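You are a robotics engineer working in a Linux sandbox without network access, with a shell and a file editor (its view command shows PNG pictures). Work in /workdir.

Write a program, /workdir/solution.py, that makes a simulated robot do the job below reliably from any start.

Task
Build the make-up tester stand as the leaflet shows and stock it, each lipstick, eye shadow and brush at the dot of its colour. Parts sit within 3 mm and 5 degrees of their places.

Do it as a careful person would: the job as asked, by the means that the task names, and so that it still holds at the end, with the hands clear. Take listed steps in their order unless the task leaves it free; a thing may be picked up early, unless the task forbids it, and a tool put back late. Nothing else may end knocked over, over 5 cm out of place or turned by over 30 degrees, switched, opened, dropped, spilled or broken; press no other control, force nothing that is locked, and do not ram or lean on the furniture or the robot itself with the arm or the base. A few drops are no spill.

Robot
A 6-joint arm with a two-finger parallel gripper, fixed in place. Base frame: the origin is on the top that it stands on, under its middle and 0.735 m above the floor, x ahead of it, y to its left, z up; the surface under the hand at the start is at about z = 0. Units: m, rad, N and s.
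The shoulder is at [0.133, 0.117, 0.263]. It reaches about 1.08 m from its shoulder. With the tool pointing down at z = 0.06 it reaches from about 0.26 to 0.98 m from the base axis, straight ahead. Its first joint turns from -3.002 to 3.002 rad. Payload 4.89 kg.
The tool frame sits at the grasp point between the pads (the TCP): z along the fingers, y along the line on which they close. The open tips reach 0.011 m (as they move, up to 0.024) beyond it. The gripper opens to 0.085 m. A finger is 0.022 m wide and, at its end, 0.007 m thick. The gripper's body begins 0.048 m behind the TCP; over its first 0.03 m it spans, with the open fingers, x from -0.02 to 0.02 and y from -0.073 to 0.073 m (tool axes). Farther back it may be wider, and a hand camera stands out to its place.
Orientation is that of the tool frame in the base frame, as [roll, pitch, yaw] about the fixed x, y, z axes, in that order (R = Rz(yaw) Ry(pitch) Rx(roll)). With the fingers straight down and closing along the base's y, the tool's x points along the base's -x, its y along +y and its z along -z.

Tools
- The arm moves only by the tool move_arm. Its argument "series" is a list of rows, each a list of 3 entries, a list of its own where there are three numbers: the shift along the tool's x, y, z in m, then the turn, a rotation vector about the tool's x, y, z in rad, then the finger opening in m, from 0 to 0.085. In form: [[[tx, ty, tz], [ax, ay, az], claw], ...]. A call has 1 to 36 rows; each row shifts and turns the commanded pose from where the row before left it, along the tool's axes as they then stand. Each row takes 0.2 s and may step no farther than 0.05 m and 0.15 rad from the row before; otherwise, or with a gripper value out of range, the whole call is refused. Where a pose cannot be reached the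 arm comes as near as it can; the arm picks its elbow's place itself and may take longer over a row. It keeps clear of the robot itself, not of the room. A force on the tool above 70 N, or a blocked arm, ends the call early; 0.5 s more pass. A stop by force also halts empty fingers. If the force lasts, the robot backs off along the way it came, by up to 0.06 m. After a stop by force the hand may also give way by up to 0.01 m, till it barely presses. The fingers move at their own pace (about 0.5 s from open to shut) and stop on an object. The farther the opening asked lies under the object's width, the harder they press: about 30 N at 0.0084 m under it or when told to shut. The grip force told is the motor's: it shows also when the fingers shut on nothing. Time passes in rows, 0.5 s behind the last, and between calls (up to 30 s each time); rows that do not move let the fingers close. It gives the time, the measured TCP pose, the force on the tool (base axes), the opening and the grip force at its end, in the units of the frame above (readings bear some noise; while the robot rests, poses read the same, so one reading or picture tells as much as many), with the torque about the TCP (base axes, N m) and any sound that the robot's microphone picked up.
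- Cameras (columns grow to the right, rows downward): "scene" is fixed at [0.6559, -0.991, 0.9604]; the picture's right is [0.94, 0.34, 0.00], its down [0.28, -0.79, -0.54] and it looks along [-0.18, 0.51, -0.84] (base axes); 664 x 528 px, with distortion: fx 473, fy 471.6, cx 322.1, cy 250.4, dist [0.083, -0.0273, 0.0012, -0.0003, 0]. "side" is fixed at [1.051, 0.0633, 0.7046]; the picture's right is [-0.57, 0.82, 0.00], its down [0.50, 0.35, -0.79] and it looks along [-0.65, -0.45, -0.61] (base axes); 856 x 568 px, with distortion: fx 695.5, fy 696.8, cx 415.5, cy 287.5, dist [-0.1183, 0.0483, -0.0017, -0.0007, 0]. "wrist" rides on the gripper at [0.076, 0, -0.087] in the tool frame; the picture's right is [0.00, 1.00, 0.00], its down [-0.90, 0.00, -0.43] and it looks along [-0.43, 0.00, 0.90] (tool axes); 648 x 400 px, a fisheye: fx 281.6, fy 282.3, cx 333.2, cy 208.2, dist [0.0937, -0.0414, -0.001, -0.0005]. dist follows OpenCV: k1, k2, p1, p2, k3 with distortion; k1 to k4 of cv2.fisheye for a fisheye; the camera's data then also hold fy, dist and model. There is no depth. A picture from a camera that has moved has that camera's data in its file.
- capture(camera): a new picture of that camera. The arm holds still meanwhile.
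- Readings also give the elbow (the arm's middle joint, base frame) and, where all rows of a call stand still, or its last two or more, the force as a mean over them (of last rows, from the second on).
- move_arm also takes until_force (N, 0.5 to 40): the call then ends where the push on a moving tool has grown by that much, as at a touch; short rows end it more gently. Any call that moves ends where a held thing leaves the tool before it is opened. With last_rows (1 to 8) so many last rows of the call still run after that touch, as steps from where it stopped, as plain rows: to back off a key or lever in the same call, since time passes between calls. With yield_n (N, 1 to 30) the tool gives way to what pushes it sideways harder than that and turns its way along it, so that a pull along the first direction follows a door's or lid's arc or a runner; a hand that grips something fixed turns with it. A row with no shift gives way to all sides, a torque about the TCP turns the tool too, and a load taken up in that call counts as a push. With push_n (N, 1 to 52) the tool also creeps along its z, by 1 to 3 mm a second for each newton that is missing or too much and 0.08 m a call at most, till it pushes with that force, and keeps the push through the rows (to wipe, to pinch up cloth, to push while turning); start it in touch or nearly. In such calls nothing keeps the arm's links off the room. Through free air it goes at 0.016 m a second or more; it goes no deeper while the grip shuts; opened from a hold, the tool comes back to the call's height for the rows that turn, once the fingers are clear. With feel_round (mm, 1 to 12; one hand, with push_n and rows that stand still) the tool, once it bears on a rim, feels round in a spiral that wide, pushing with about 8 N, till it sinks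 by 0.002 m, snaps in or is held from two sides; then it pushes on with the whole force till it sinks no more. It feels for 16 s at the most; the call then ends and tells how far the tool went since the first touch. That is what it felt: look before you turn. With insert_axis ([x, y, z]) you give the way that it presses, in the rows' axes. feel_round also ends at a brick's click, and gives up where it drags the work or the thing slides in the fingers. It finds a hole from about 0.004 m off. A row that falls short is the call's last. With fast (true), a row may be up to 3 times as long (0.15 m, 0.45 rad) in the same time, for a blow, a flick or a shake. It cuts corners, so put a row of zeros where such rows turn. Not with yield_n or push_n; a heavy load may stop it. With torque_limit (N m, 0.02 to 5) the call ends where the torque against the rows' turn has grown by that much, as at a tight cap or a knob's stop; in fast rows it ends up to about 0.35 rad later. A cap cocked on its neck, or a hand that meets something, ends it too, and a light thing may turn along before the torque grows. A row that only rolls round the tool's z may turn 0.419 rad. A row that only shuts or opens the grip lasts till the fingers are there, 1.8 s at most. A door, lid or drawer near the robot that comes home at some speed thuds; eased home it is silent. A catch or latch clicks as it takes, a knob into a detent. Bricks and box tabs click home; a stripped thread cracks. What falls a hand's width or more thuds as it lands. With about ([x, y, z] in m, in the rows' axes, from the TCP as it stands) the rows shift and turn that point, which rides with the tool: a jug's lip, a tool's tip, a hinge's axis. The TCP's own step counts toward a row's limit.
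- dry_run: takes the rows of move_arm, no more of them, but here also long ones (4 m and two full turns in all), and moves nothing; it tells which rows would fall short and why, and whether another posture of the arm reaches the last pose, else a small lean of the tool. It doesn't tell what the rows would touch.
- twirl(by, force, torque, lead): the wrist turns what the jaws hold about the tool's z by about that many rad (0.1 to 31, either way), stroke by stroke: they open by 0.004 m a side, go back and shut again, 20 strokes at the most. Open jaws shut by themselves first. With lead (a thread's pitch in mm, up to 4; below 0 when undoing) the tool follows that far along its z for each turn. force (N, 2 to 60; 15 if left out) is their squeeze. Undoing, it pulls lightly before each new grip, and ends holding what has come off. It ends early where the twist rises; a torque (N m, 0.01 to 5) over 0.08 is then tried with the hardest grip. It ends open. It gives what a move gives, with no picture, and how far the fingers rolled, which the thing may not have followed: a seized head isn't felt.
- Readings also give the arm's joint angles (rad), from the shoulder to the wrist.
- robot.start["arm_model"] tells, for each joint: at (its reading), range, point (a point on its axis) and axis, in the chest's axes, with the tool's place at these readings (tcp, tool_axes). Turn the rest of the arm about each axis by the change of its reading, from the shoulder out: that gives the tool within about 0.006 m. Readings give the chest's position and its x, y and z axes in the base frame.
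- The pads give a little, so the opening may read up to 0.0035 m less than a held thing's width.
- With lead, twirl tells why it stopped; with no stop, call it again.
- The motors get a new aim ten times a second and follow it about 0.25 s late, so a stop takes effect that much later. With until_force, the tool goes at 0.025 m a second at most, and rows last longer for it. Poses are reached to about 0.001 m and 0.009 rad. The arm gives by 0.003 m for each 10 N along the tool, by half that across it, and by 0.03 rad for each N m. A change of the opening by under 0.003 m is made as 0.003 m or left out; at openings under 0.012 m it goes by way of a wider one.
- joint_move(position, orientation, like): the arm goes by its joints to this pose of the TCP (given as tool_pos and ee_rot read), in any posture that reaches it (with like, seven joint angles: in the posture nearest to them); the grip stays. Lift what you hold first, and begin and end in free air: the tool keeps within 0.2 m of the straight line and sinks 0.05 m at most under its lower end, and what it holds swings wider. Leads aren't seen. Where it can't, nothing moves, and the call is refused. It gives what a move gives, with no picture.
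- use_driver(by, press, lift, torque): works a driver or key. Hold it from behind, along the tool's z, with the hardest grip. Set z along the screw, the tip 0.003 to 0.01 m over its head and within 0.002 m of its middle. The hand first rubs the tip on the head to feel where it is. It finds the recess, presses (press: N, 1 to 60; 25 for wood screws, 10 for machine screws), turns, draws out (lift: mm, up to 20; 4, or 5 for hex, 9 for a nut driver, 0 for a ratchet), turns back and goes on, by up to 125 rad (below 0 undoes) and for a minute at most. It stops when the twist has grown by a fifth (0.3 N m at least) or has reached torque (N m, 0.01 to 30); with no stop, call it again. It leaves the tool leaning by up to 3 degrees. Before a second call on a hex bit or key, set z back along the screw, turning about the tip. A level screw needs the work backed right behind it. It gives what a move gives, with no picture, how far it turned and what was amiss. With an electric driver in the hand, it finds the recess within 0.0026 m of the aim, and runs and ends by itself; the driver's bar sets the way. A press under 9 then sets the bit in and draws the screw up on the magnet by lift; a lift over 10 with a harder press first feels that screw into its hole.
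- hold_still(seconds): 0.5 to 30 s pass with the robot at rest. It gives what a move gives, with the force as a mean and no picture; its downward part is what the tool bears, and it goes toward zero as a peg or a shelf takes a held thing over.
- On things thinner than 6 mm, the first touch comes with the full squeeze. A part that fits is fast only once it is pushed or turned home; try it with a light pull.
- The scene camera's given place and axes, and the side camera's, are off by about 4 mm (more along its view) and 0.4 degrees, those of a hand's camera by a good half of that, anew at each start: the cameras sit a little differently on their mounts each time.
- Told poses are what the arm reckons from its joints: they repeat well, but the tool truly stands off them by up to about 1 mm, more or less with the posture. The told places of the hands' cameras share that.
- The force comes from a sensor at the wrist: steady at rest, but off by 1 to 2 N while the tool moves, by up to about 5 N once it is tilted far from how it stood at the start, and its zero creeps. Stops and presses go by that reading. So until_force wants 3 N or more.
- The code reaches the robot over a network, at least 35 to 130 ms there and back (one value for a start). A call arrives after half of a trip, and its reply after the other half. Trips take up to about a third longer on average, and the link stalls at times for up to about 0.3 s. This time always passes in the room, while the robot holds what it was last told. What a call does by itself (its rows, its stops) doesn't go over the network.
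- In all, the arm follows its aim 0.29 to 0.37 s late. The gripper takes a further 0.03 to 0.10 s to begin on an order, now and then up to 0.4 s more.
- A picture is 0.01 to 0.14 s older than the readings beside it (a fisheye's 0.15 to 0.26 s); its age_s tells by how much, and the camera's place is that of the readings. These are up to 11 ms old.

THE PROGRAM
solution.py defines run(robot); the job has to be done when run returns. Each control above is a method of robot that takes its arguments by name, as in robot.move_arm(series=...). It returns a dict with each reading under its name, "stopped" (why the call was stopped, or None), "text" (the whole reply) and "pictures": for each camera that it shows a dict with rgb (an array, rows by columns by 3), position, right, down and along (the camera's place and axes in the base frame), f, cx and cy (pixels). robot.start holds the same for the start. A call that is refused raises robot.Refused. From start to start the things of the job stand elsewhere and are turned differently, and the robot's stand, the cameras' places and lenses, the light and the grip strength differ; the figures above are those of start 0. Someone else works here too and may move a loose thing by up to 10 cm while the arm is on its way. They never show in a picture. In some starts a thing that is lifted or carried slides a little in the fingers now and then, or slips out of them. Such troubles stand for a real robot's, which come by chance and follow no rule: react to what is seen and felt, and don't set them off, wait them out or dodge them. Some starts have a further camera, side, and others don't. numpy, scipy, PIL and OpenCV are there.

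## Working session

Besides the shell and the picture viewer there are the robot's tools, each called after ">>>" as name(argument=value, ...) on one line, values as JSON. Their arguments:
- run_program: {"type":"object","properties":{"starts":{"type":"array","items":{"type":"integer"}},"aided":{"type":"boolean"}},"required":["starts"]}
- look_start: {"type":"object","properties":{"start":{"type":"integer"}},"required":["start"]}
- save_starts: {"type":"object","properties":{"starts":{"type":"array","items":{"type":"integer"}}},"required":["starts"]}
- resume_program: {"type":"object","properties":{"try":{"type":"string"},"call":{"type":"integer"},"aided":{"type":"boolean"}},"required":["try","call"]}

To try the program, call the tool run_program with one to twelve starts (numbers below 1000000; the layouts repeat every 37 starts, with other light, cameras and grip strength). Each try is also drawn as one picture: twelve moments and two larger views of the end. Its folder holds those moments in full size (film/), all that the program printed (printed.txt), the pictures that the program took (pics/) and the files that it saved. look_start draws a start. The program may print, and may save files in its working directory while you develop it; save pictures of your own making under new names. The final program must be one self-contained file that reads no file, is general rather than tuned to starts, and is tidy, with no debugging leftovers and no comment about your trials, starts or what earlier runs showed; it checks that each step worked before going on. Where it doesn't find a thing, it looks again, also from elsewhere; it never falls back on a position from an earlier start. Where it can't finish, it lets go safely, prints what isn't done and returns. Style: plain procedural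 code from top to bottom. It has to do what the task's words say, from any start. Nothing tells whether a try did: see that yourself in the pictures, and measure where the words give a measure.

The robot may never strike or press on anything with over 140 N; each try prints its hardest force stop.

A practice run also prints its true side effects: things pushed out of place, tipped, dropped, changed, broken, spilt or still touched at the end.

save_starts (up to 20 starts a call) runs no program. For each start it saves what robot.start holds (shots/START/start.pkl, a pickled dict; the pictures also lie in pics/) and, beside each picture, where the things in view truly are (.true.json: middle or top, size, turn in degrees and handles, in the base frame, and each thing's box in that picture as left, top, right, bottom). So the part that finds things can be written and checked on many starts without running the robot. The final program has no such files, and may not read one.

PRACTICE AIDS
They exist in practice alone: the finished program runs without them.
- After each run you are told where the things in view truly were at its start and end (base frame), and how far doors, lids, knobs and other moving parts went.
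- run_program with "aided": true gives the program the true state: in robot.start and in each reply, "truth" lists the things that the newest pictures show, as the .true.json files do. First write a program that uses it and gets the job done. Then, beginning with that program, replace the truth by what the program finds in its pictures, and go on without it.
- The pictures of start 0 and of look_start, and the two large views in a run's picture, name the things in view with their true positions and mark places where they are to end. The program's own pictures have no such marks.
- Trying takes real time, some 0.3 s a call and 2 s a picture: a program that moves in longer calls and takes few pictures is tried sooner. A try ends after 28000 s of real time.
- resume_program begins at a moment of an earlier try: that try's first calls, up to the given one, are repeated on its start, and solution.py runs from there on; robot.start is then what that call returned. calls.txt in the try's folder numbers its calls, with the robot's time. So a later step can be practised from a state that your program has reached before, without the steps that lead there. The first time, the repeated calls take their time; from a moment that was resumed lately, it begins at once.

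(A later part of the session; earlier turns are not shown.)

View /workdir/v/a.png

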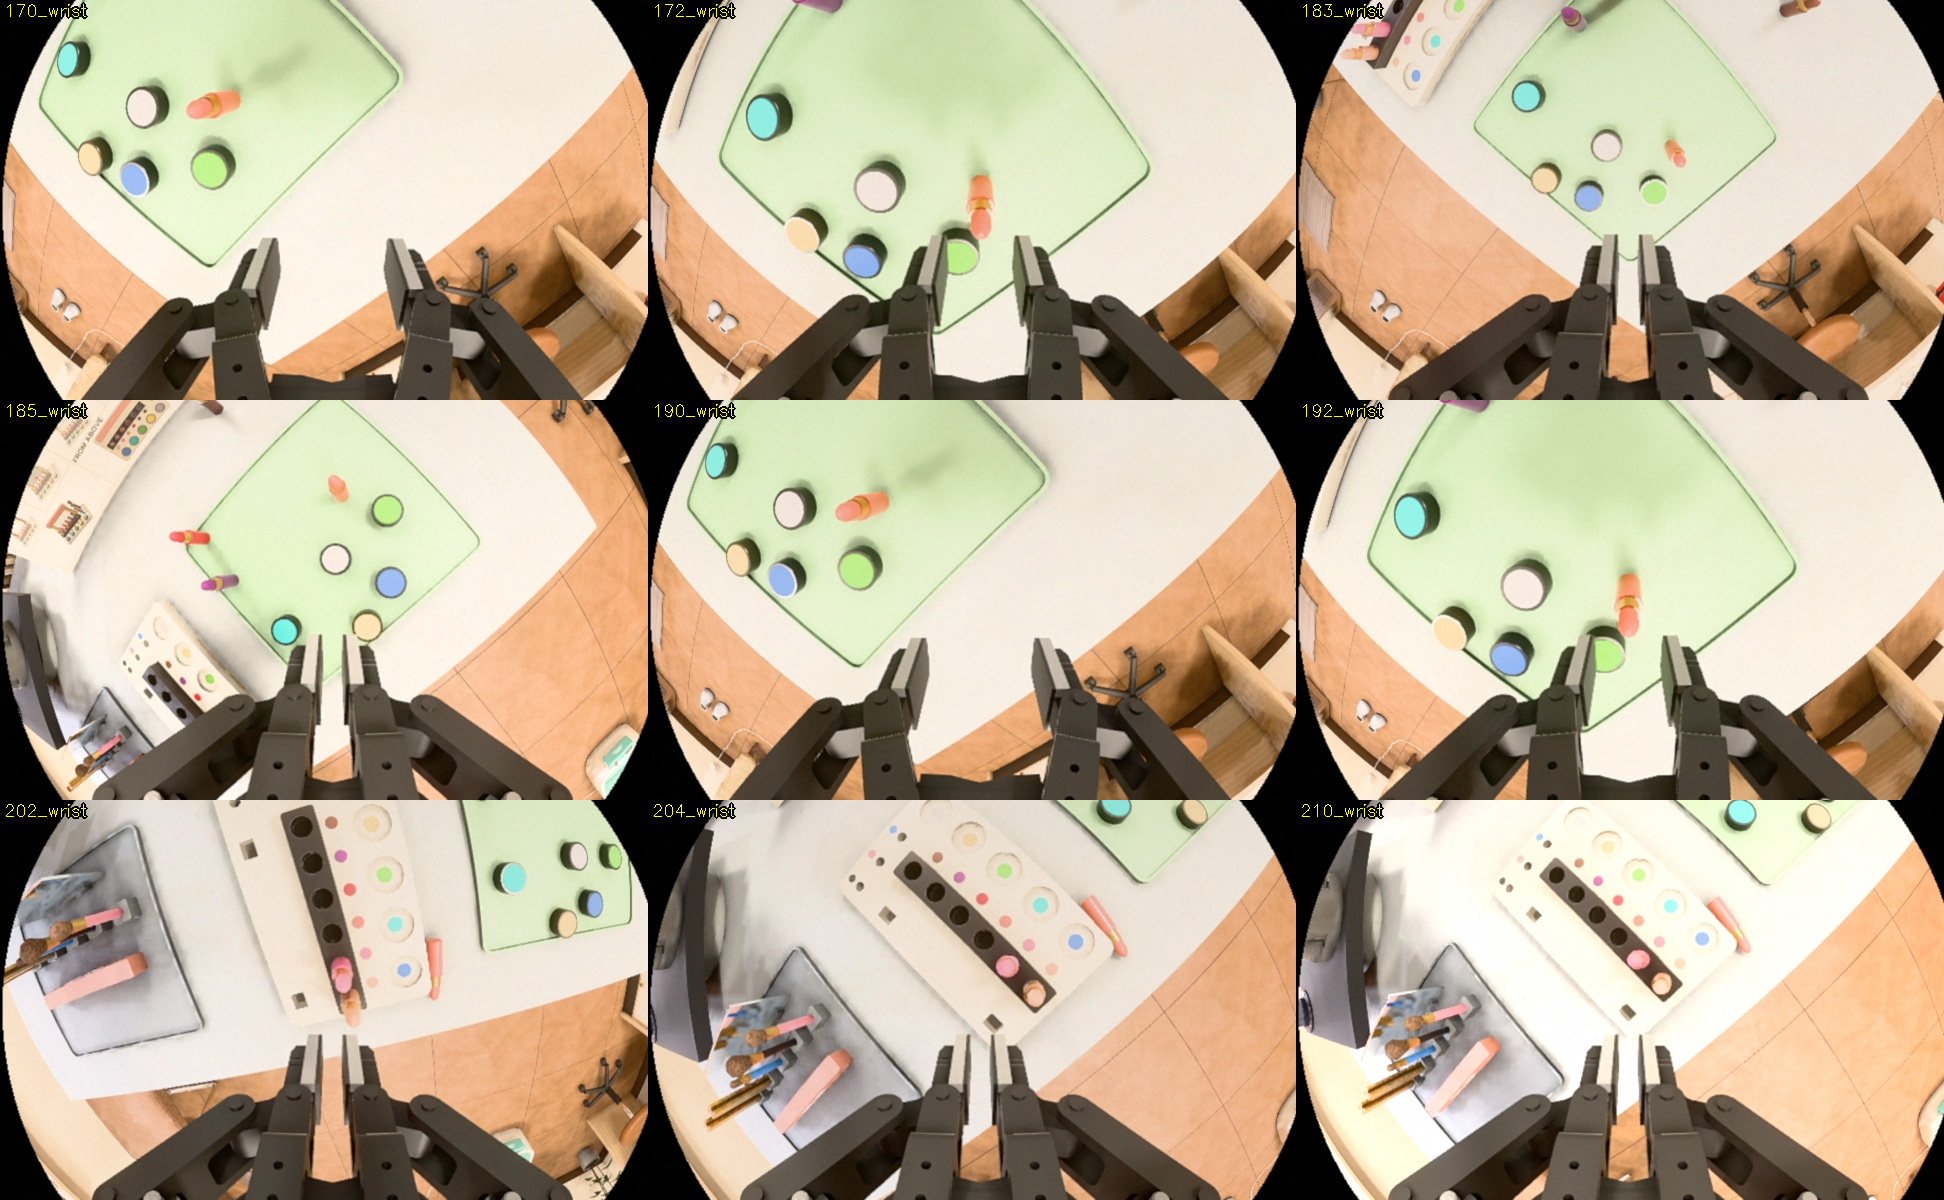

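View /workdir/v/b.png

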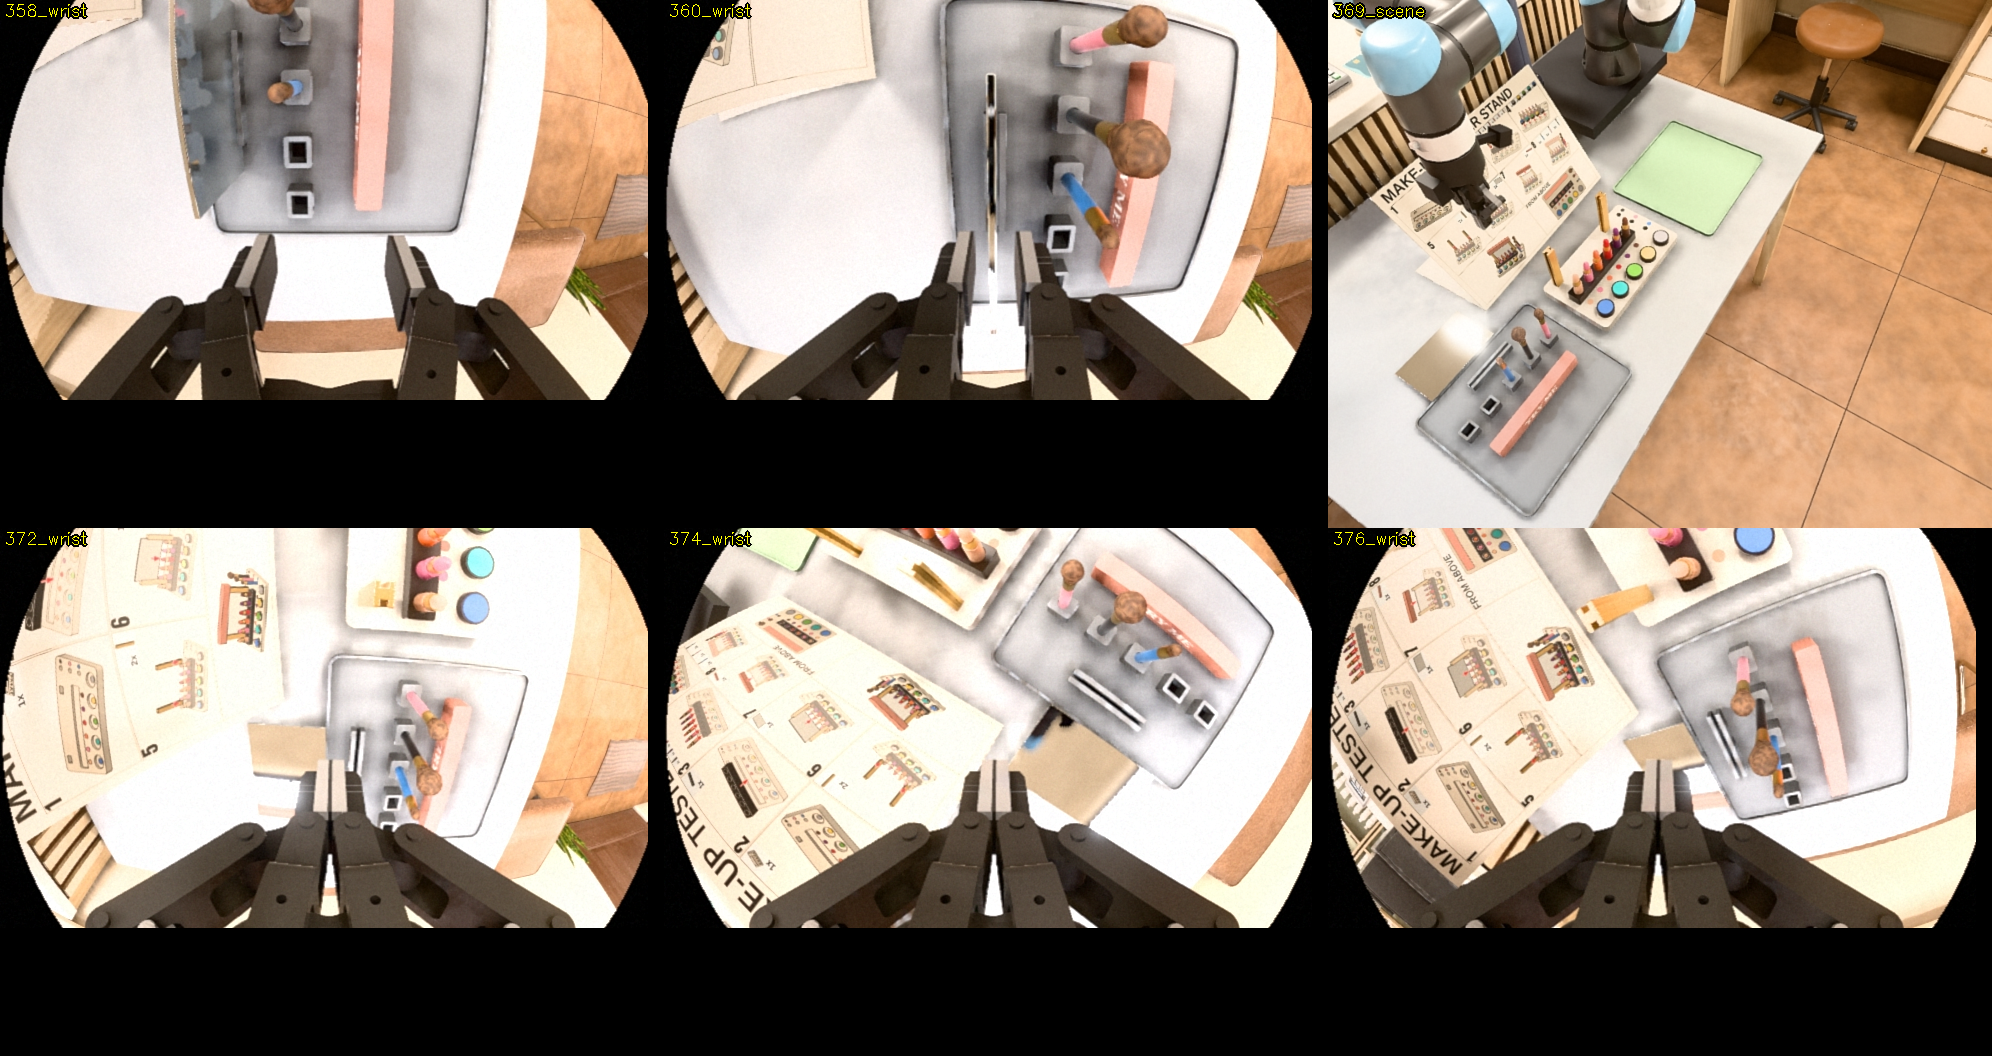

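```bash
cd /workdir && for f in dev/exp6.py dev/exp7.py dev/exp8.py; do echo "--- $f"; cat $f; done; cat src/b_blocks.py; grep -n "^HOLDERS" -B3 -A8 src/b_shapes.py; grep -n "def hand_blocks" -B12 -A25 src/*.py | cut -d- -f3- | head -60; cat dev/fake.py
```

```text
--- dev/exp6.py
RESUME=('026_start99',1184)
def scenario(job, robot):
    job.table = upright(*job.leaflet.pose[:2, 3], 0, yaw_of(job.leaflet.pose)); job.gap = 0.0013
    b = job.parts[-1]; b.pose = None; b.lost = True; b.last = upright(.42, -.72, .2)
    for p in job.parts:
        if p.kind=='brush': p.holder=p.holder.copy(); p.holder[:,[12,13,15]]=.0155
    build(job); tidy_up(job); print([p.name for p in job.parts if not p.done])

def run(robot):
    """resume with the state of an earlier log"""
    D = pickle.load(open(f'/workdir/runs/{RESUME[0]}/log.pkl', 'rb'))
    robot.start['pictures'] = {}
    for c in ('wrist', 'scene', 'side'):
        try: robot.start['pictures'][c] = robot.capture(camera=c)['pictures'][c]
        except Exception as e: pass
    job = start_job(robot); job.mount = D['mount']
    log = [e for e in D['log'] if e['t'] <= RESUME[1]]; e = log[-1]
    for t in job.things:
        t.pose = t.last = e['poses'][t.name]; t.done = t.seen = t.name in e['done']
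    for t in job.parts:
        t.holder = e['holders'][t.name]
        if t.done and t.kind not in HOLDERS:
            job.vacated.append(middle_of(t, [x['poses'][t.name] for x in log if t.name not in x['done'] and x['poses'][t.name] is not None][-1]))
    try:
        scenario(job, robot)
    finally: save()
--- dev/exp7.py
RESUME=('039_start126',722)
def scenario(job, robot):
    job.table = upright(*job.leaflet.pose[:2, 3], 0, yaw_of(job.leaflet.pose)); job.gap = 0.0276
    g = [p for p in job.parts if p.name.startswith('green')][0]
    g.pose = None; g.lost = True; g.last = upright(.8118, -.4356, .0958); g.shades = np.zeros((1, 3))
    put_in(job, g); print(g.done, g.seen)

def run(robot):
    """resume with the state of an earlier log"""
    D = pickle.load(open(f'/workdir/runs/{RESUME[0]}/log.pkl', 'rb'))
    robot.start['pictures'] = {}
    for c in ('wrist', 'scene', 'side'):
        try: robot.start['pictures'][c] = robot.capture(camera=c)['pictures'][c]
        except Exception as e: pass
    job = start_job(robot); job.mount = D['mount']
    log = [e for e in D['log'] if e['t'] <= RESUME[1]]; e = log[-1]
    for t in job.things:
        t.pose = t.last = e['poses'][t.name]; t.done = t.seen = t.name in e['done']
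    for t in job.parts:
        t.holder = e['holders'][t.name]
        if t.done and t.kind not in HOLDERS:
            job.vacated.append(middle_of(t, [x['poses'][t.name] for x in log if t.name not in x['done'] and x['poses'][t.name] is not None][-1]))
    try:
        scenario(job, robot)
    finally: save()
--- dev/exp8.py

_choose = choose_plan
def turn_to(job, g, rest):
    global choose_plan
    def forced(job, part):
        m = middle_of(part); r = shifted(rest, -middle_of(part, rest) * (1, 1, 0))
        use = [(c, t, w) for c, t, w in grips(part) if access_to_take(job, part, t, w)]
        plans = [plan_carry(job, part, upright(*m[:2], 0.004, y) @ r, 0, use) for y in np.arange(0, 6.28, np.pi / 6)] if use else []
        plans = [p for p in plans if p]
        return min(plans, key=lambda p: p.cost) if plans else None
    choose_plan = forced; g.lost = True
    plan = come_near(job, g); ok = plan is not None and take(job, g, plan)
    if ok: set_down(job, plan.target @ plan.spin, plan.release)
    choose_plan = _choose
    return ok
def run(robot):
    job = start_job(robot)
    try:
        prepare(job)
        put_in(job, job.riser)
        for p in job.parts[1:7]: put_in(job, p)
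        S = [p for p in job.parts if p.kind == 'shadow']
        for k, g in enumerate(S):
            note('===== FLIP', g.name)
            if g.pose is None: survey(job, [g])
            ok = turn_to(job, g, g.rests[2])
            if ok and k % 2 == 0: ok = turn_to(job, g, g.rests[1])
            was = None if g.pose is None else round(g.pose[2, 2]); g.pose = None; t0 = job.reading['t']
            note('===== RECOVER', g.name)
            put_in(job, g); print(g.name, ok, was, g.done, g.seen, round(job.reading['t'] - t0))
        tidy_up(job)
    finally: save()
# ------------------------------------------------------------------ blocks
# A block is [middle, nine numbers of its axes, half sizes, radius of the edges along its z].

NOTHING = np.empty((0, 16))


def block(x, y, z, radius=0.0):
    """A block from its spans in millimetres; a single number stands for a span about zero."""
    spans = np.array([(-s / 2, s / 2) if np.isscalar(s) else sorted(s) for s in (x, y, z)], float) * MM
    return np.r_[spans.mean(1), np.eye(3).ravel(), np.ptp(spans, axis=1) / 2, radius * MM]


def rod(width, z):
    return block(width, width, z, width / 2)


def block_parts(blocks):
    """Middle, axes, the half sizes without the rounding, and the radius."""
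    axes = blocks[..., 3:12].reshape(blocks.shape[:-1] + (3, 3))
    return blocks[..., :3], axes, blocks[..., 12:15] - blocks[..., 15:] * (1, 1, 0), blocks[..., 15:]


def placed(pose, blocks):
    """Blocks carried to a pose, or to each of many poses."""
    pose, blocks = np.asarray(pose)[..., None, :, :], np.asarray(blocks)
    middles = (pose[..., :3, :3] @ blocks[:, :3, None])[..., 0] + pose[..., :3, 3]
    axes = (pose[..., :3, :3] @ block_parts(blocks)[1]).reshape(middles.shape[:-1] + (9,))
    return np.concatenate([middles, axes, np.broadcast_to(blocks[:, 12:], middles.shape[:-1] + (4,))], -1)


def extent(blocks, ways):
    """How far blocks reach out from their middles in some directions."""
    _, axes, core, radius = block_parts(blocks)
    local = np.abs(ways @ axes)
    return (local * core[..., None, :]).sum(-1) + radius * np.hypot(local[..., 0], local[..., 1])


def bottom_of(blocks):
    return (blocks[:, 2] - extent(blocks, Z[None])[:, 0]).min()


def nearest_in(blocks, points):
    middle, axes, core, radius = block_parts(blocks)
    local = ((points - middle)[..., None, :] @ axes)[..., 0, :]
    inside = np.clip(local, -core, core)
    over = (local - inside) * (1, 1, 0)
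    return middle + (axes @ (inside + unit(over) * np.minimum(length(over)[..., None], radius))[..., None])[..., 0]


def block_points(blocks, step):
    """Points all over the faces of some blocks."""
    points = []
    for b in blocks:
        spans = [np.linspace(-h, h, int(np.ceil(2 * h / step)) + 1) for h in b[12:15]]
        grid = np.stack(np.meshgrid(*spans), -1).reshape(-1, 3)
        grid = grid[(np.abs(grid) > b[12:15] - 1e-9).any(1)]
        points.append(nearest_in(b, b[:3] + grid @ block_parts(b)[1].T))
    return np.vstack(points)


def clearance(first, second, most=0.03):
    """For each of several sets of blocks, its least distance from the blocks of the second; negative if they meet."""
    apart_boxes = (np.abs(first[..., :, None, :3] - second[..., None, :, :3])
                   - extent(first, np.eye(3))[..., :, None, :] - extent(second, np.eye(3))[..., None, :, :])
    which, i, j = np.nonzero(apart_boxes.max(-1) < most)
    a, b = first[which, i], second[j] if second.ndim == 2 else second[which, j]
    sides_a, sides_b = (block_parts(s)[1].swapaxes(1, 2) for s in (a, b))
    ways, on_a = [sides_a, sides_b, np.cross(sides_a[:, :, None], sides_b[:, None]).reshape(-1, 9, 3)], a[:, :3]
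    for _ in range(3):
        on_b = nearest_in(b, on_a)
        on_a = nearest_in(a, on_b)
        ways.append((on_a - on_b)[:, None])
    ways = np.concatenate(ways, 1)
    ways = np.where(length(ways)[..., None] > 1e-6, unit(ways), Z)
    gaps = np.abs(np.einsum("pwi,pi->pw", ways, a[:, :3] - b[:, :3])) - extent(a, ways) - extent(b, ways)
    least = np.full(len(first), most)
    np.minimum.at(least, which, gaps.max(1, initial=-1))
    return least


def hidden_by(blocks, points, eye, grow=0.0):
    """Which points lie in or behind some blocks as seen from the eye."""
    blocks, hidden, ways = np.reshape(blocks, (-1, 16)), np.zeros(len(points), bool), eye - points
    share = np.clip(((blocks[:, :3] - eye) @ -ways.T) / (ways ** 2).sum(1), 0, 1)
    miss = ((blocks[:, :3] - eye) ** 2).sum(1)[:, None] + share * (share * (ways ** 2).sum(1)
                                                                   + 2 * (blocks[:, :3] - eye) @ ways.T)
    i, j = np.nonzero(miss < (length(blocks[:, 12:15])[:, None] + 0.002) ** 2)
    middle, axes, core, _ = block_parts(blocks[i])
    start, way = (((v[:, None] @ axes)[:, 0]) for v in (points[j] - middle, ways[j]))
    way[np.abs(way) < 1e-9] = 1e-9
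    half = blocks[i, 12:15] + grow
    enter, leave = np.sort([(-half - start) / way, (half - start) / way], 0)
    flat = (way[:, :2] ** 2).sum(1)
    near = -(start * way)[:, :2].sum(1) / flat
    chord = np.sqrt(np.maximum(near ** 2 - ((start[:, :2] ** 2).sum(1) - half[:, 0] ** 2) / flat, 0))
    is_round = core[:, :2].max(1) < 1e-9
    enter[is_round, :2], leave[is_round, :2] = (near - chord)[is_round, None], (near + chord)[is_round, None]
    hidden[j[np.maximum(enter.max(1), 0) < np.minimum(leave.min(1), 1)]] = True
    return hidden


118-                    [(tall - half, head / 2, half)], stem + [rod(0.8 * head, (tall - 1.6 * half, tall - 0.4 * half))])
119-
120-
121:HOLDERS = {"post": [block(28, 28, (-4, 21))], "brush": [rod(31, (-4, 21))], "mirror": [block(110, 20, (-4, 18))]}
122-
123-
124-def tip_reach(gap):
125-    """How far the finger tips stand out beyond the TCP at this opening."""
126-    return 0.011 + np.sqrt(0.0575 ** 2 - (gap / 2 - 0.0055) ** 2) - 0.044
127-
128-
129-def hand_blocks(gap):
    return shape_of(stem + [rod(0.75 * head, (102, tall)), rod(head, (107, tall - 6))], edges, profile,
                    [(tall - half, head / 2, half)], stem + [rod(0.8 * head, (tall - 1.6 * half, tall - 0.4 * half))])


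HOLDERS = {"post": [block(28, 28, (-4, 21))], "brush": [rod(31, (-4, 21))], "mirror": [block(110, 20, (-4, 18))]}


def tip_reach(gap):
    """How far the finger tips stand out beyond the TCP at this opening."""
    return 0.011 + np.sqrt(0.0575 ** 2 - (gap / 2 - 0.0055) ** 2) - 0.044


src/b_shapes.py:129:def hand_blocks(gap):
    """The hand in the tool frame. The two pads come first."""
    side, tip = gap / 2 / MM, tip_reach(gap) / MM
    knuckle = 64 + 0.25 * side
    blocks = [block(22, (s * side, s * (side + 7.5)), (tip - 37.5, tip)) for s in (-1, 1)]
    for s in (-1, 1):
        blocks += [block(15, (s * (side + 5), s * (side + 13)), (tip - 38, tip - 16)),
                   block(27, (s * (side + 1), s * (side + 31)), (tip - 56, tip - 37)),
                   block(38, (s * (0.5 * side + 6), s * (0.5 * (side + 31 + knuckle))), (tip - 72, tip - 50))]
    return np.array(blocks + [block(40, 2 * knuckle, (-98, -58)), block(40, 56, (-60, -48)), rod(82, (-298, -86)),
                              block((36, 98), 30, (-127, -84)), block((-60, -36), 38, (-127, -80))])


# The leaflet's frame lies in its sheet: x along the lower edge, z up the sheet, y to its back.
LEAFLET_LEAN = pose_of(axes=turn(-X * np.radians(30)))


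def leaflet_shape():
    def frame(x0, x1, z0, z1):
        corners = [(x0, 0, z0), (x1, 0, z0), (x1, 0, z1), (x0, 0, z1)]
        return [line_edge(a, b, -Y, -Y, 6.0) for a, b in zip(corners, corners[1:] + corners[:1])]

    edges = frame(-210, 210, 3, 303) + frame(45, 159, 14, 80) + frame(51, 134, 67, 77) + frame(51, 134, 45, 58)
    foot = placed(inverse(LEAFLET_LEAN), [block(422, (2, 200), (0, 4))])
    return shape_of([block(422, (0, 4), (0, 305)), foot[0]], edges, opaque=NOTHING)
# kinematic stand-in for smoke tests: wrist pictures are warped from the scene picture onto the table plane
from dbg import *
import time
class Fake:
    class Refused(Exception): pass
    def __init__(s,n,L):
        s.L=L; s.start=start(n); s.H=L['hand_pose'](s.start); s.t=0; s.gap=0.085
        s.cam=L['inverse'](s.H)@L['make_view'](s.start['pictures']['wrist']).told; s.scene=L['make_view'](s.start['pictures']['scene'])
    def move_arm(s,series,**k):
        from scipy.spatial.transform import Rotation as R
        assert 1<=len(series)<=36
        for a,b,g in series:
            assert np.linalg.norm(a)<=0.05 and np.linalg.norm(b)<=0.15
            s.H=s.H@s.L['pose_of'](a,s.L['turn'](b)); s.t+=0.2; s.gap=max(g,0.002)
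        return dict(t=s.t,tool_pos=s.H[:3,3].tolist(),ee_rot=R.from_matrix(s.H[:3,:3]).as_euler('xyz').tolist(),stopped=None,finger_gap=s.gap,wrist_force=[0,0,0],text='')
    def capture(s,camera):
        p=dict(s.start['pictures'][camera])
        if camera=='wrist':
            C=s.H@s.cam; p.update(position=C[:3,3],right=C[:3,0],down=C[:3,1],along=C[:3,2]); v=s.L['make_view'](p)
            h,w=v.image.shape[:2]; px=np.stack(np.meshgrid(np.arange(w),np.arange(h)),-1).reshape(-1,2)
            r=s.L['rays'](v,px); P=C[:3,3]+r*((0.02-C[2,3])/np.minimum(r[:,2:],-1e-3))
            p['rgb']=s.L['sample'](s.scene.image,s.L['project'](s.scene,P)).reshape(h,w,3)
        return {'pictures':{camera:p}}
if __name__=='__main__':
    os.chdir('/tmp'); L={'__name__':'x'}; exec(compile(open('/workdir/solution.py').read(),'/workdir/solution.py','exec'),L)
    os.chdir('/tmp'); t0=time.time(); L['run'](Fake(int(sys.argv[1]),L)); print('cpu',time.time()-t0)
```

```bash
cd /workdir; ls; wc -l src/*.py; cat dev/build.sh; cat dev/final.py; cat dev/edit.py
```

```text
dev
pics
runs
shots
solution.py
src
start0
v
    84 src/a_head.py
   101 src/b_blocks.py
   153 src/b_shapes.py
   106 src/c_things.py
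   223 src/d_camera.py
   105 src/e_arm.py
   171 src/f_find.py
   176 src/g_plan.py
   357 src/h_look.py
   118 src/i_grip.py
   424 src/j_work.py
    87 src/k_leaflet.py
    13 src/y_start.py
    79 src/z_run.py
  2197 total
#!/bin/bash
# usage: dev/build.sh [experiment file]
cd /workdir; cat src/*.py dev/hooks.py $1 > solution.py; python3 -c "import ast;ast.parse(open('solution.py').read())"
import glob,re,ast,sys
src=''.join(open(f).read() for f in sorted(glob.glob('/workdir/src/*.py')))
src=''.join(l for l in src.splitlines(True) if not re.match(r'\s*note\(',l))
src=re.sub(r'\n{4,}','\n\n\n',src).rstrip()+'\n'
src=re.sub(r'([^\n])\n\n(# -{20})',r'\1\n\n\n\2',src)
ast.parse(src); assert not re.search(r'\bnote\(',src)
out=sys.argv[1] if len(sys.argv)>1 else '/workdir/solution.py'
open(out,'w').write(src)
for i,l in enumerate(src.splitlines(),1):
    if len(l)>120: print('long',i,len(l),l.strip()[:70])
names=[n.name for n in ast.parse(src).body if isinstance(n,ast.FunctionDef)]+[t.id for n in ast.parse(src).body if isinstance(n,ast.Assign) for x in n.targets for t in ast.walk(x) if isinstance(t,ast.Name)]
print('unused',[n for n in names if len(re.findall(r'\b'+n+r'\b',src))<2],len(src.splitlines()),'lines')
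import builtins
T=ast.parse(src); top=set(names)|set(dir(builtins))|{a.asname or a.name for n in T.body if isinstance(n,(ast.Import,ast.ImportFrom)) for a in n.names}
for f in [n for n in T.body if isinstance(n,ast.FunctionDef)]:
    st={n.id for n in ast.walk(f) if isinstance(n,ast.Name) and isinstance(n.ctx,ast.Store)}|{n.arg for n in ast.walk(f) if isinstance(n,ast.arg)}|{n.name for n in ast.walk(f) if isinstance(n,(ast.FunctionDef,ast.ExceptHandler)) and n is not f}
    ld={n.id for n in ast.walk(f) if isinstance(n,ast.Name) and isinstance(n.ctx,ast.Load)}
    if st-ld-{'_'}: print(f.name,'unused local',st-ld-{'_'})
    if ld-st-top: print(f.name,'UNDEFINED',ld-st-top)
    sh=st&set(n.name for n in T.body if isinstance(n,ast.FunctionDef))
    if sh: print(f.name,'shadows',sh)
def sub(path, old, new, count=1):
    path='/workdir/'+path; s=open(path).read(); assert old in s, (path, old[:70]); open(path,'w').write(s.replace(old,new) if count==0 else s.replace(old,new,count))
def cut(path, a, b, new=''):
    path='/workdir/'+path; s=open(path).read(); i=s.index(a); j=s.index(b,i) if b else len(s); open(path,'w').write(s[:i]+new+s[j:])
```

```bash
cd /workdir; cat src/j_work.py
```

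```text
# ------------------------------------------------------------------ taking a part

def seat_of(job, part):
    """Where a part belongs, given how the things that are to hold it stand."""
    pose = job.base.pose @ part.seat
    if part.kind == "lipstick":
        holes = carried(job.riser.pose, np.outer(RISER_HOLES, X * MM))
        pose[:2, 3] = holes[length(holes - pose[:3, 3]).argmin(), :2]
    if part.kind in ("mirror", "header"):
        left, right = (carried(post.pose, Z * 0.13) for post in job.posts)
        pose = upright(*(left + right)[:2] / 2, pose[2, 3], np.arctan2(right[1] - left[1], right[0] - left[0]))
    return pose


def depth_of(part):
    return GRIPS[part.kind][4] * MM


def side_view(job, pose, point):
    """A picture of a point with the hand turned as at a pose, but from another side than from there; or None."""
    ahead = length(point - carried(pose, job.camera[:3, 3]))
    places = [pose @ pose_of((x * (ahead + back), y * (ahead + back), -back)) for back in (0.03, 0.06, 0.09, 0.13)
              for x, y in ((-0.3, 0.4), (-0.3, -0.4), (0, 0.5), (0, -0.5), (-0.5, 0))]
    free = room(places, job.gap, obstacles(job), load_blocks(job))
    for place in [place for place, gap in zip(places, free) if gap > 0.012 and within_easy_reach(place)][:4]:
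        if travel(job, place):
            return snapshot(job)
    return view_from_above(job, point, 0.26)


def plan_detour(job, part):
    """A plan to set a part down where one has been taken from, so that it can go from there to its seat; or None.

    It is turned on the table; a bar that lies on its side is stood on its end, an upturned eye shadow on its rim.
    """
    pose, world, plans = part.pose, obstacles(job, [part])[1:], []
    rest = part.rests[2] if part.kind in (*BARS, "shadow") and not is_upright(pose) else pose
    rest = shifted(rest, -middle_of(part, rest) * (1, 1, 0) - Z * bottom_of(placed(rest, part.shape.blocks)))
    yaws = np.arange(0, 6.28, np.pi / 6 if part.period or not is_upright(pose) else 7)
    targets = np.reshape([upright(*place[:2], 0.004, yaw) @ rest for place in job.vacated for yaw in yaws], (-1, 4, 4))
    free = clearance(placed(targets, part.shape.blocks), world, 0.06)
    usable = [(cost, tool, width) for cost, tool, width in grips(part) if access_to_take(job, part, tool, width)]
    for target in targets[np.argsort(-free, kind="stable")][:min(48, (free > 0.02).sum())] if usable else ():
        plan = plan_carry(job, part, target, 0, usable)
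        part.pose = target
        onward = plan and plan_carry(job, part, seat_of(job, part), depth_of(part))
        part.pose = pose
        if onward:
            plans.append((plan.cost + onward.cost, plan))
            if plans[-1][0] - usable[0][0] < 1.5 + 0.5 * len(plans):
                break
    return min(plans, key=lambda pair: pair[0])[1] if plans else None


def choose_plan(job, part):
    """The plan to carry a part to its seat, or else to a better place to take it from; or None."""
    plan = plan_carry(job, part, seat_of(job, part), depth_of(part))
    if plan is not None:
        plan.direct = True
    elif part.kind not in HOLDERS or not is_upright(part.pose):
        plan = plan_detour(job, part)
        note("detour", plan is not None)
    return plan


def come_near(job, part):
    """Bring the open hand to just before a part and measure the part from there. Returns the plan, or None."""
    views = []
    for _ in range(5):
        plan, expected = choose_plan(job, part), middle_of(part)
        if plan is None:
            note("no plan")
            part.pose = None
            return None
        start = backed(part.pose @ plan.tool, stand_off(part, np.eye(4), plan.tool))
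        job.gap = plan.opening if views else max(plan.opening, 0.05)
        if views and not travel(job, start):
            note("no way")
            part.failed_grips.append(plan.grip)
            return None
        views = views[:1] + [snapshot(job) if views else side_view(job, start, expected)]
        is_seen = views[-1] is not None and confirm(job, views[-1:], part)
        is_moved = is_seen and length(middle_of(part) - expected) > 0.009
        if not is_seen or len(views) > 1 and not is_moved and not confirm(job, views, part):
            part.pose = None
            return None
        check_neighbours(job, views[-1:], part)
        views = [] if is_moved else views
        if len(views) > 1 and length(middle_of(part) - expected) < 0.004:
            note("plan", part.name, plan.cost, np.degrees(angle_between(plan.tool[:3, 2], -Z)), plan.tool[:3, 3] * 1000, plan.opening, "at", part.pose[:3, 3] * 1000, part.pose[:2, 2])
            return plan
    return None


def hold_after_closing(job, part, plan):
    """How a part sits in the fingers once they have turned it flat to the pads and centred it."""
    hold = inverse(job.hand) @ part.pose
    normal = hold[:3, :3] @ (np.round(plan.tool[:3, 1]) if part.period else plan.tool[:3, 1])
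    hold = pose_of(axes=turn(np.cross(normal, Y))) @ hold
    return shifted(hold, -Y * carried(hold, part.shape.blocks[0, :3])[1])


def close_in(job, part, grip):
    """Bring the open fingers to a grip; returns why they stopped short, or None.

    If the back of a finger meets a neighbour on the last stretch, they go in again a little to the freer side.
    """
    stop = move(job, [backed(grip, 0.004)], until_force=5) or move(job, [grip], until_force=5)
    sides = [shifted(grip, grip[:3, 1] * way) for way in (0.002, -0.002)]
    if stop and apart(job.hand, grip)[0] < 0.012:
        side = sides[room(sides, job.gap, obstacles(job, [part])[1:]).argmax()]
        note("aside", (inverse(grip) @ job.hand)[:3, 3] * 1000, (side - grip)[:3, 3] * 1000)
        move(job, [backed(job.hand, 0.006), backed(side, apart(job.hand, grip)[0] + 0.006)], rest=4)
        stop = move(job, [side], until_force=7)
    return stop


def take(job, part, plan):
    """Close in on a part, grip it and lift it clear; says whether it is in the hand."""
    grip, start = part.pose @ plan.tool, job.hand
    move(job, [backed(grip, stand_off(part, np.eye(4), plan.tool))])
    unloaded = job.reading["wrist_force"][2]
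    stop = close_in(job, part, grip)
    if not stop:
        move(job, gap=plan.width - SQUEEZE, rest=4)
    note("grip", stop, (inverse(grip) @ job.hand)[:3, 3] * 1000, job.reading["finger_gap"], job.reading["grasp_force"], job.reading["wrist_force"])
    if not stop and holds(job) and -0.0045 < job.reading["finger_gap"] - plan.width < 0.0025:
        job.load, job.hold, grip = part, hold_after_closing(job, part, plan), job.hand
        way_out = (grip @ job.hold)[:3, 2] if is_upright(part.pose) else Z
        move(job, [shifted(grip, way_out * GRIPS[part.kind][3] * MM)], step=0.008, rest=3)
        note("lifted", job.reading["finger_gap"], job.reading["wrist_force"][2] - unloaded)
        if holds(job) and unloaded - job.reading["wrist_force"][2] < 3.2:
            job.vacated += [middle_of(part)] * (part.kind not in HOLDERS)
            return True
        if holds(job):
            move(job, [grip], until_force=10)
        else:
            start = shifted(job.hand, Z * 0.01)
        job.load = None
    print(f"The {part.name} was not picked up:", stop or "the fingers did not get it clear.")
    move(job, gap=max(plan.opening, job.reading["finger_gap"] + 0.006 * holds(job)), rest=3)
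    move(job, [start], step=0.015)
    part.pose, part.lost = None, True
    part.failed_grips.append(plan.grip)
    return False


# ------------------------------------------------------------------ setting a part in its place

# Where to try again, in millimetres: along the pads, where the hold is least certain, and across them.
SEARCH = [(0, 0)] * 3 + [(2, 0), (-2, 0), (0, 1.5), (0, -1.5), (4, 0), (-4, 0), *product((2.5, -2.5), (2, -2))]
GROOVE_SEARCH = [(0, 0), (4, 0), (-4, 0), (0, 2), (0, -2), (8, 0), (-8, 0), *product((4, -4), (2, -2))]


def level_axes(hand):
    """Along the pads on the level, across them, and up."""
    return np.array([unit(np.cross(hand[:3, 1], Z)), hand[:3, 1], Z]).T


def measure_hold(job, view, hold, doubt):
    """Measure how the part sits in the fingers, near the expected hold.

    It is taken to have turned between the pads if that fits better by more than the doubt.
    """
    part, axes = job.load, level_axes(job.hand)
    job.hold, view.load = hold, NOTHING
    if part.kind != "mirror":
        kept, turned = (fit_shape([view], part.shape, job.hand @ hold, [0.001, 0.001, 1e-4, 0.004, swing, 0.004],
                                  reaches, axes=axes, pivot=inverse(hold)[:3, 3])
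                        for swing, reaches in ((0.004, (6, 4, 3, 2, 2)), (0.08, (24, 16, 10, 6, 4, 3, 2, 2))))
        note("hold", *[np.r_[(f.pose - job.hand @ hold)[:3, 3] @ axes * 1000, np.degrees(turn_of(f.pose[:3, :3] @ (job.hand @ hold)[:3, :3].T) @ axes), f.share, f.support].round(2) for f in (kept, turned)])
        job.hold = inverse(job.hand) @ (turned if turned.share > kept.share + doubt else kept).pose
    view.load = placed(job.hand, load_blocks(job))


def measure_hosts(job, views, part):
    """Measure the base and whatever else is to hold a part; says whether the base is where it was."""
    hosts = [job.base] + {"lipstick": [job.riser], "mirror": job.posts, "header": job.posts}.get(part.kind, [])
    for host in hosts:
        lean, shift = (0.02, 0.0005) if host.kind == "post" else (1e-4, 0.003)
        freedom = [shift, shift, 1e-4, lean, lean, 0.015]
        fit = fit_shape(views, host.shape, host.pose, freedom, (8, 5, 3, 2, 2), screens_for(job, host))
        note("host", host.name, (fit.pose - host.pose)[:3, 3] * 1000, np.degrees(turn_of(fit.pose[:3, :3] @ host.pose[:3, :3].T)), fit.share, fit.support)
        if fit.share > 0.35:
            settle(job, host, fit.pose)
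        elif host is job.base and (fit.share > 0 or part.kind != "lipstick"):
            return False
    return True


def find_base(job):
    """Find the base again, together with what is built on it."""
    stand, place = make_stand(job.base, [part for part in job.parts if part.done]), job.base.pose[:3, 3]
    for distance in (0.36, 0.45):
        if stand.pose is None:
            find_things(job, views_of(job, place, distance), [stand], place, 0.25)
    if stand.pose is None:
        find_from_afar(job, stand)
    settle(job, job.base, stand.pose)


def held_over(job, seat, height):
    """The hand's pose at which the part in it is this high over a seat."""
    return shifted(seat, Z * height) @ inverse(job.hold)


def height_over(job, seat):
    return (job.hand @ job.hold)[2, 3] - seat[2, 3]


def carry_over(job, seat, height):
    """Carry the part to over a place, if there is room high enough for it to have slid down in the fingers."""
    goals = (held_over(job, seat, height + spare) for spare in (0.032, 0.022, 0.012))
    return any(within_easy_reach(goal) and travel(job, goal) for goal in goals)


def aim(job, part, plan, hold):
    """Carry the part over its seat and measure both from there; returns the seat, or None."""
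    for _ in range(3):
        seat, views = seat_of(job, part) @ plan.spin, []
        for side in (-1, 1) if part.kind in ("mirror", "header") else ():
            if travel(job, held_over(job, seat, depth_of(part) + 0.014) @ pose_of((-0.09, side * 0.045, -0.05))):
                views.append(snapshot(job))
        if not carry_over(job, seat, depth_of(part)):
            return None
        view = snapshot(job)
        measure_hold(job, view, hold, 0.09)
        if measure_hosts(job, views + [view], part):
            return seat_of(job, part) @ plan.spin
        find_base(job)
    return None


def lower(job, seat, force, least=-0.008):
    """Lower the part towards a seat until it bears; returns how far it is still above the seat."""
    move(job, [held_over(job, seat, least)], until_force=force)
    note("touch", force, bool(job.reading["stopped"]), (inverse(seat) @ job.hand @ job.hold)[:3, 3] * 1000, job.reading["wrist_force"], job.reading["ft_torque"])
    return height_over(job, seat)


def lead_in(job, seat, depth):
    """Lower the part into a seat, with a firmer push once it is past the rim; returns how far it is still above it."""
    if not move(job, [held_over(job, seat, depth + 0.008)], until_force=4):
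        move(job, [held_over(job, seat, depth + 0.004)], until_force=4)
    left = height_over(job, seat) if job.reading["stopped"] else lower(job, seat, 4)
    if 0.0015 < left < depth - 0.0012:
        left = lower(job, shifted(job.hand @ job.hold, -Z * left), 12)
    return left


def feel_slide(job, seat, depth):
    """Set the part on the rim beside its seat and lift it again; returns how far it has slid down in the fingers."""
    sides = [shifted(seat, job.hand[:3, 1] * (way, way, 0)) for way in (0.0055, -0.0055)]
    free = room([held_over(job, side, depth) for side in sides], job.reading["finger_gap"], obstacles(job))
    move(job, [held_over(job, sides[free.argmax()], height_over(job, seat))])
    slide = lower(job, sides[free.argmax()], 4, depth - 0.002) - depth + 0.0005
    move(job, [shifted(job.hand, Z * 0.012)], step=0.008, rest=4)
    note("slide", slide * 1000)
    return slide


def insert(job, part, plan):
    """Lead the part into its seat, trying round about if it meets the rim; says whether it is down on the floor."""
    depth, hold = depth_of(part), job.hold
    seat = aim(job, part, plan, hold)
    for attempt, (along, across) in enumerate(SEARCH):
        if seat is None or not holds(job):
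            return False
        left = lead_in(job, shifted(seat, level_axes(job.hand) @ (along, across, 0) * MM), depth)
        if not holds(job) or -0.005 < left < min(depth - 0.0025, 0.004):
            return holds(job)
        rise = max(0.006, np.clip(left, 0, 0.035) + depth + 0.005 - left)
        move(job, [shifted(job.hand, Z * rise)], step=0.008, rest=4)
        slide = feel_slide(job, seat, depth) if holds(job) else 0
        hold = shifted(hold, -slide * job.hand[2, :3]) if slide > 0.003 else hold
        view = snapshot(job)
        measure_hold(job, view, hold, np.inf if attempt else 0.03)
        seat = seat_of(job, part) @ plan.spin if measure_hosts(job, [view], part) else aim(job, part, plan, hold)
    return False


def slide_in(job, part, plan):
    """Feel for the posts' grooves with the mirror and slide it down them; says whether it is down on the floor.

    A touch at one end can turn it in the fingers, so it goes slowly and gives up once the touches come lower.
    If it has slid down in the fingers, it reaches the floor early.
    """
    seat, rim, side = aim(job, part, plan, job.hold), depth_of(part), (-1) ** len(part.failed_grips)
    for along, across in GROOVE_SEARCH:
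        if seat is None or not holds(job):
            return False
        place, height = shifted(seat, level_axes(job.hand) @ (along, across, 0) * side * MM), height_over(job, seat)
        move(job, [held_over(job, place, height)], rest=4)
        if not move(job, [held_over(job, place, depth_of(part) - 0.008)], step=0.0015, until_force=3):
            if lower(job, place, 4) > 0.0015:
                lower(job, shifted(job.hand @ job.hold, -Z * height_over(job, seat)), 12)
        left = height_over(job, seat)
        note("groove", along * side, across * side, left * 1000)
        if not holds(job) or -0.005 < left < 0.04:
            return holds(job)
        move(job, [shifted(job.hand, Z * (height - left))], step=0.008, rest=4)
        if left < rim - 0.0035:
            return False
        rim = max(rim, left)
    return False


def let_go(job, opening):
    """Open the fingers a little and draw them back from the part."""
    part = job.load
    settle(job, part, job.hand @ job.hold)
    away = stand_off(part, part.pose, job.hand)
    move(job, gap=opening, rest=4)
    job.load = None
    move(job, [backed(job.hand, away)], step=0.012)


def note_drop(job):
    """The part has left the fingers: it is to be looked for under the hand."""
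    part, job.load = job.load, None
    part.last, part.pose, part.lost = job.hand @ job.hold, None, True
    note("DROP", part.name, part.last[:3, 3])
    print(f"The {part.name} slipped out of the fingers.")
    move(job, [shifted(job.hand, Z * 0.02)])


def set_down(job, place, opening):
    """Set the part in the hand down at a place, or else where it is."""
    depth = GRIPS[job.load.kind][3] * MM - 0.01
    if not carry_over(job, place, depth):
        place = shifted(job.hand @ job.hold, -Z * lowest(job, job.hand))
    if holds(job):
        lead_in(job, place, depth)
        let_go(job, opening)
    else:
        note_drop(job)


# ------------------------------------------------------------------ checking a step

def fit_in_seat(job, views, part, pose):
    """Fit a part that is near a pose in its seat. A brush's glossy handle mirrors the base, so it is left out."""
    screens = np.vstack([screens_for(job, part)] + [placed(pose, [rod(12, (0, 76))])] * (part.kind == "brush"))
    freedom = [0.001, 0.001, 0.002, 0.01, 0.01, 0.01 if part.period else 1e-4]
    fit = fit_shape(views, part.shape, pose, freedom, (4, 3, 2, 2), screens)
    fit.proof = colour_proof(views, part, fit.pose, screens)
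    fit.score = (fit.share + 0.25 * fit.proof) * (fit.support > 0.08)
    return fit


def sits(job, views, part):
    """Whether the pictures show a part down in its seat; if so, that is noted."""
    seat = seat_of(job, part)
    fit = fit_in_seat(job, views, part, seat)
    off, tilt = middle_of(part, fit.pose) - middle_of(part, seat), apart(seat, fit.pose)[1]
    note("sits?", part.name, off * 1000, np.degrees(tilt), fit.proof, fit.share, fit.support)
    least, slack = 0.6 if part.kind == "mirror" else 0.5, 0.0013 if part is job.riser else 0.0025
    part.seen = fit.score > least and np.abs(off).max() < slack and tilt < 0.02
    if part.seen:
        settle(job, part, seat)
    return part.seen


def leans(job, views, part):
    """Whether the pictures show a brush leaning on the rim of its hole; if so, its pose is noted."""
    poses = [seat_of(job, part) @ pose_of(axes=turn(way * 0.07)) for way in circle(10)]
    fit = max((fit_in_seat(job, views, part, pose) for pose in poses), key=lambda fit: fit.score)
    note("leans?", part.name, fit.pose[:3, 2], fit.score)
    if fit.score > 0.55:
        settle(job, part, fit.pose)
    return fit.score > 0.55


def check_seat(job, part, views):
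    """Look whether a part that was felt to be home sits in its seat; if it clearly is elsewhere, it is not done."""
    for distance in (None, 0.22, 0.28):
        views = views_of(job, middle_of(part), distance) if distance else views
        if not measure_hosts(job, views, part):
            find_base(job)
        if sits(job, views, part):
            return True
    seat, part.done, part.lost = seat_of(job, part), False, True
    if not (part.kind == "brush" and leans(job, views, part)):
        if not confirm(job, views, part):
            part.pose = None
            look_over(job, seat[:3, 3])
        if part.pose is not None and measure(job, views_of(job, middle_of(part), 0.24), part, part.pose).share < 0.6:
            part.pose = None
    if part.pose is None or length(middle_of(part) - middle_of(part, seat)) < 0.0025 and is_upright(part.pose):
        note("unseen", part.name, part.pose is None)
        part.done = True
        settle(job, part, seat)
    return part.done


def put_in(job, part):
    """Find a part, take it, set it in its seat and look at it there; it is tried again if any of this fails."""
    for _ in range(6):
        if part.pose is None:
            survey(job, [part])
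            if part.pose is not None and part.kind in BARS and part.lost:
                find_right_side(job, part)
        if part.done or part.pose is None:
            return
        plan = come_near(job, part)
        if plan is None or not take(job, part, plan):
            continue
        if plan.direct and (slide_in if part.kind == "mirror" else insert)(job, part, plan):
            part.done = True
            let_go(job, plan.release)
            views = [snapshot(job), side_view(job, job.hand, middle_of(part))]
            check_seat(job, part, [view for view in views if view is not None])
        elif not holds(job):
            note_drop(job)
            seat = seat_of(job, part)
            if length((part.last - seat)[:2, 3]) < 0.015:
                part.done = sits(job, views_of(job, middle_of(part, seat), 0.24), part)
        elif plan.direct:
            part.failed_grips.append(plan.grip)
            set_down(job, part.last, plan.opening)
        else:
            set_down(job, plan.target @ plan.spin, plan.release)
```

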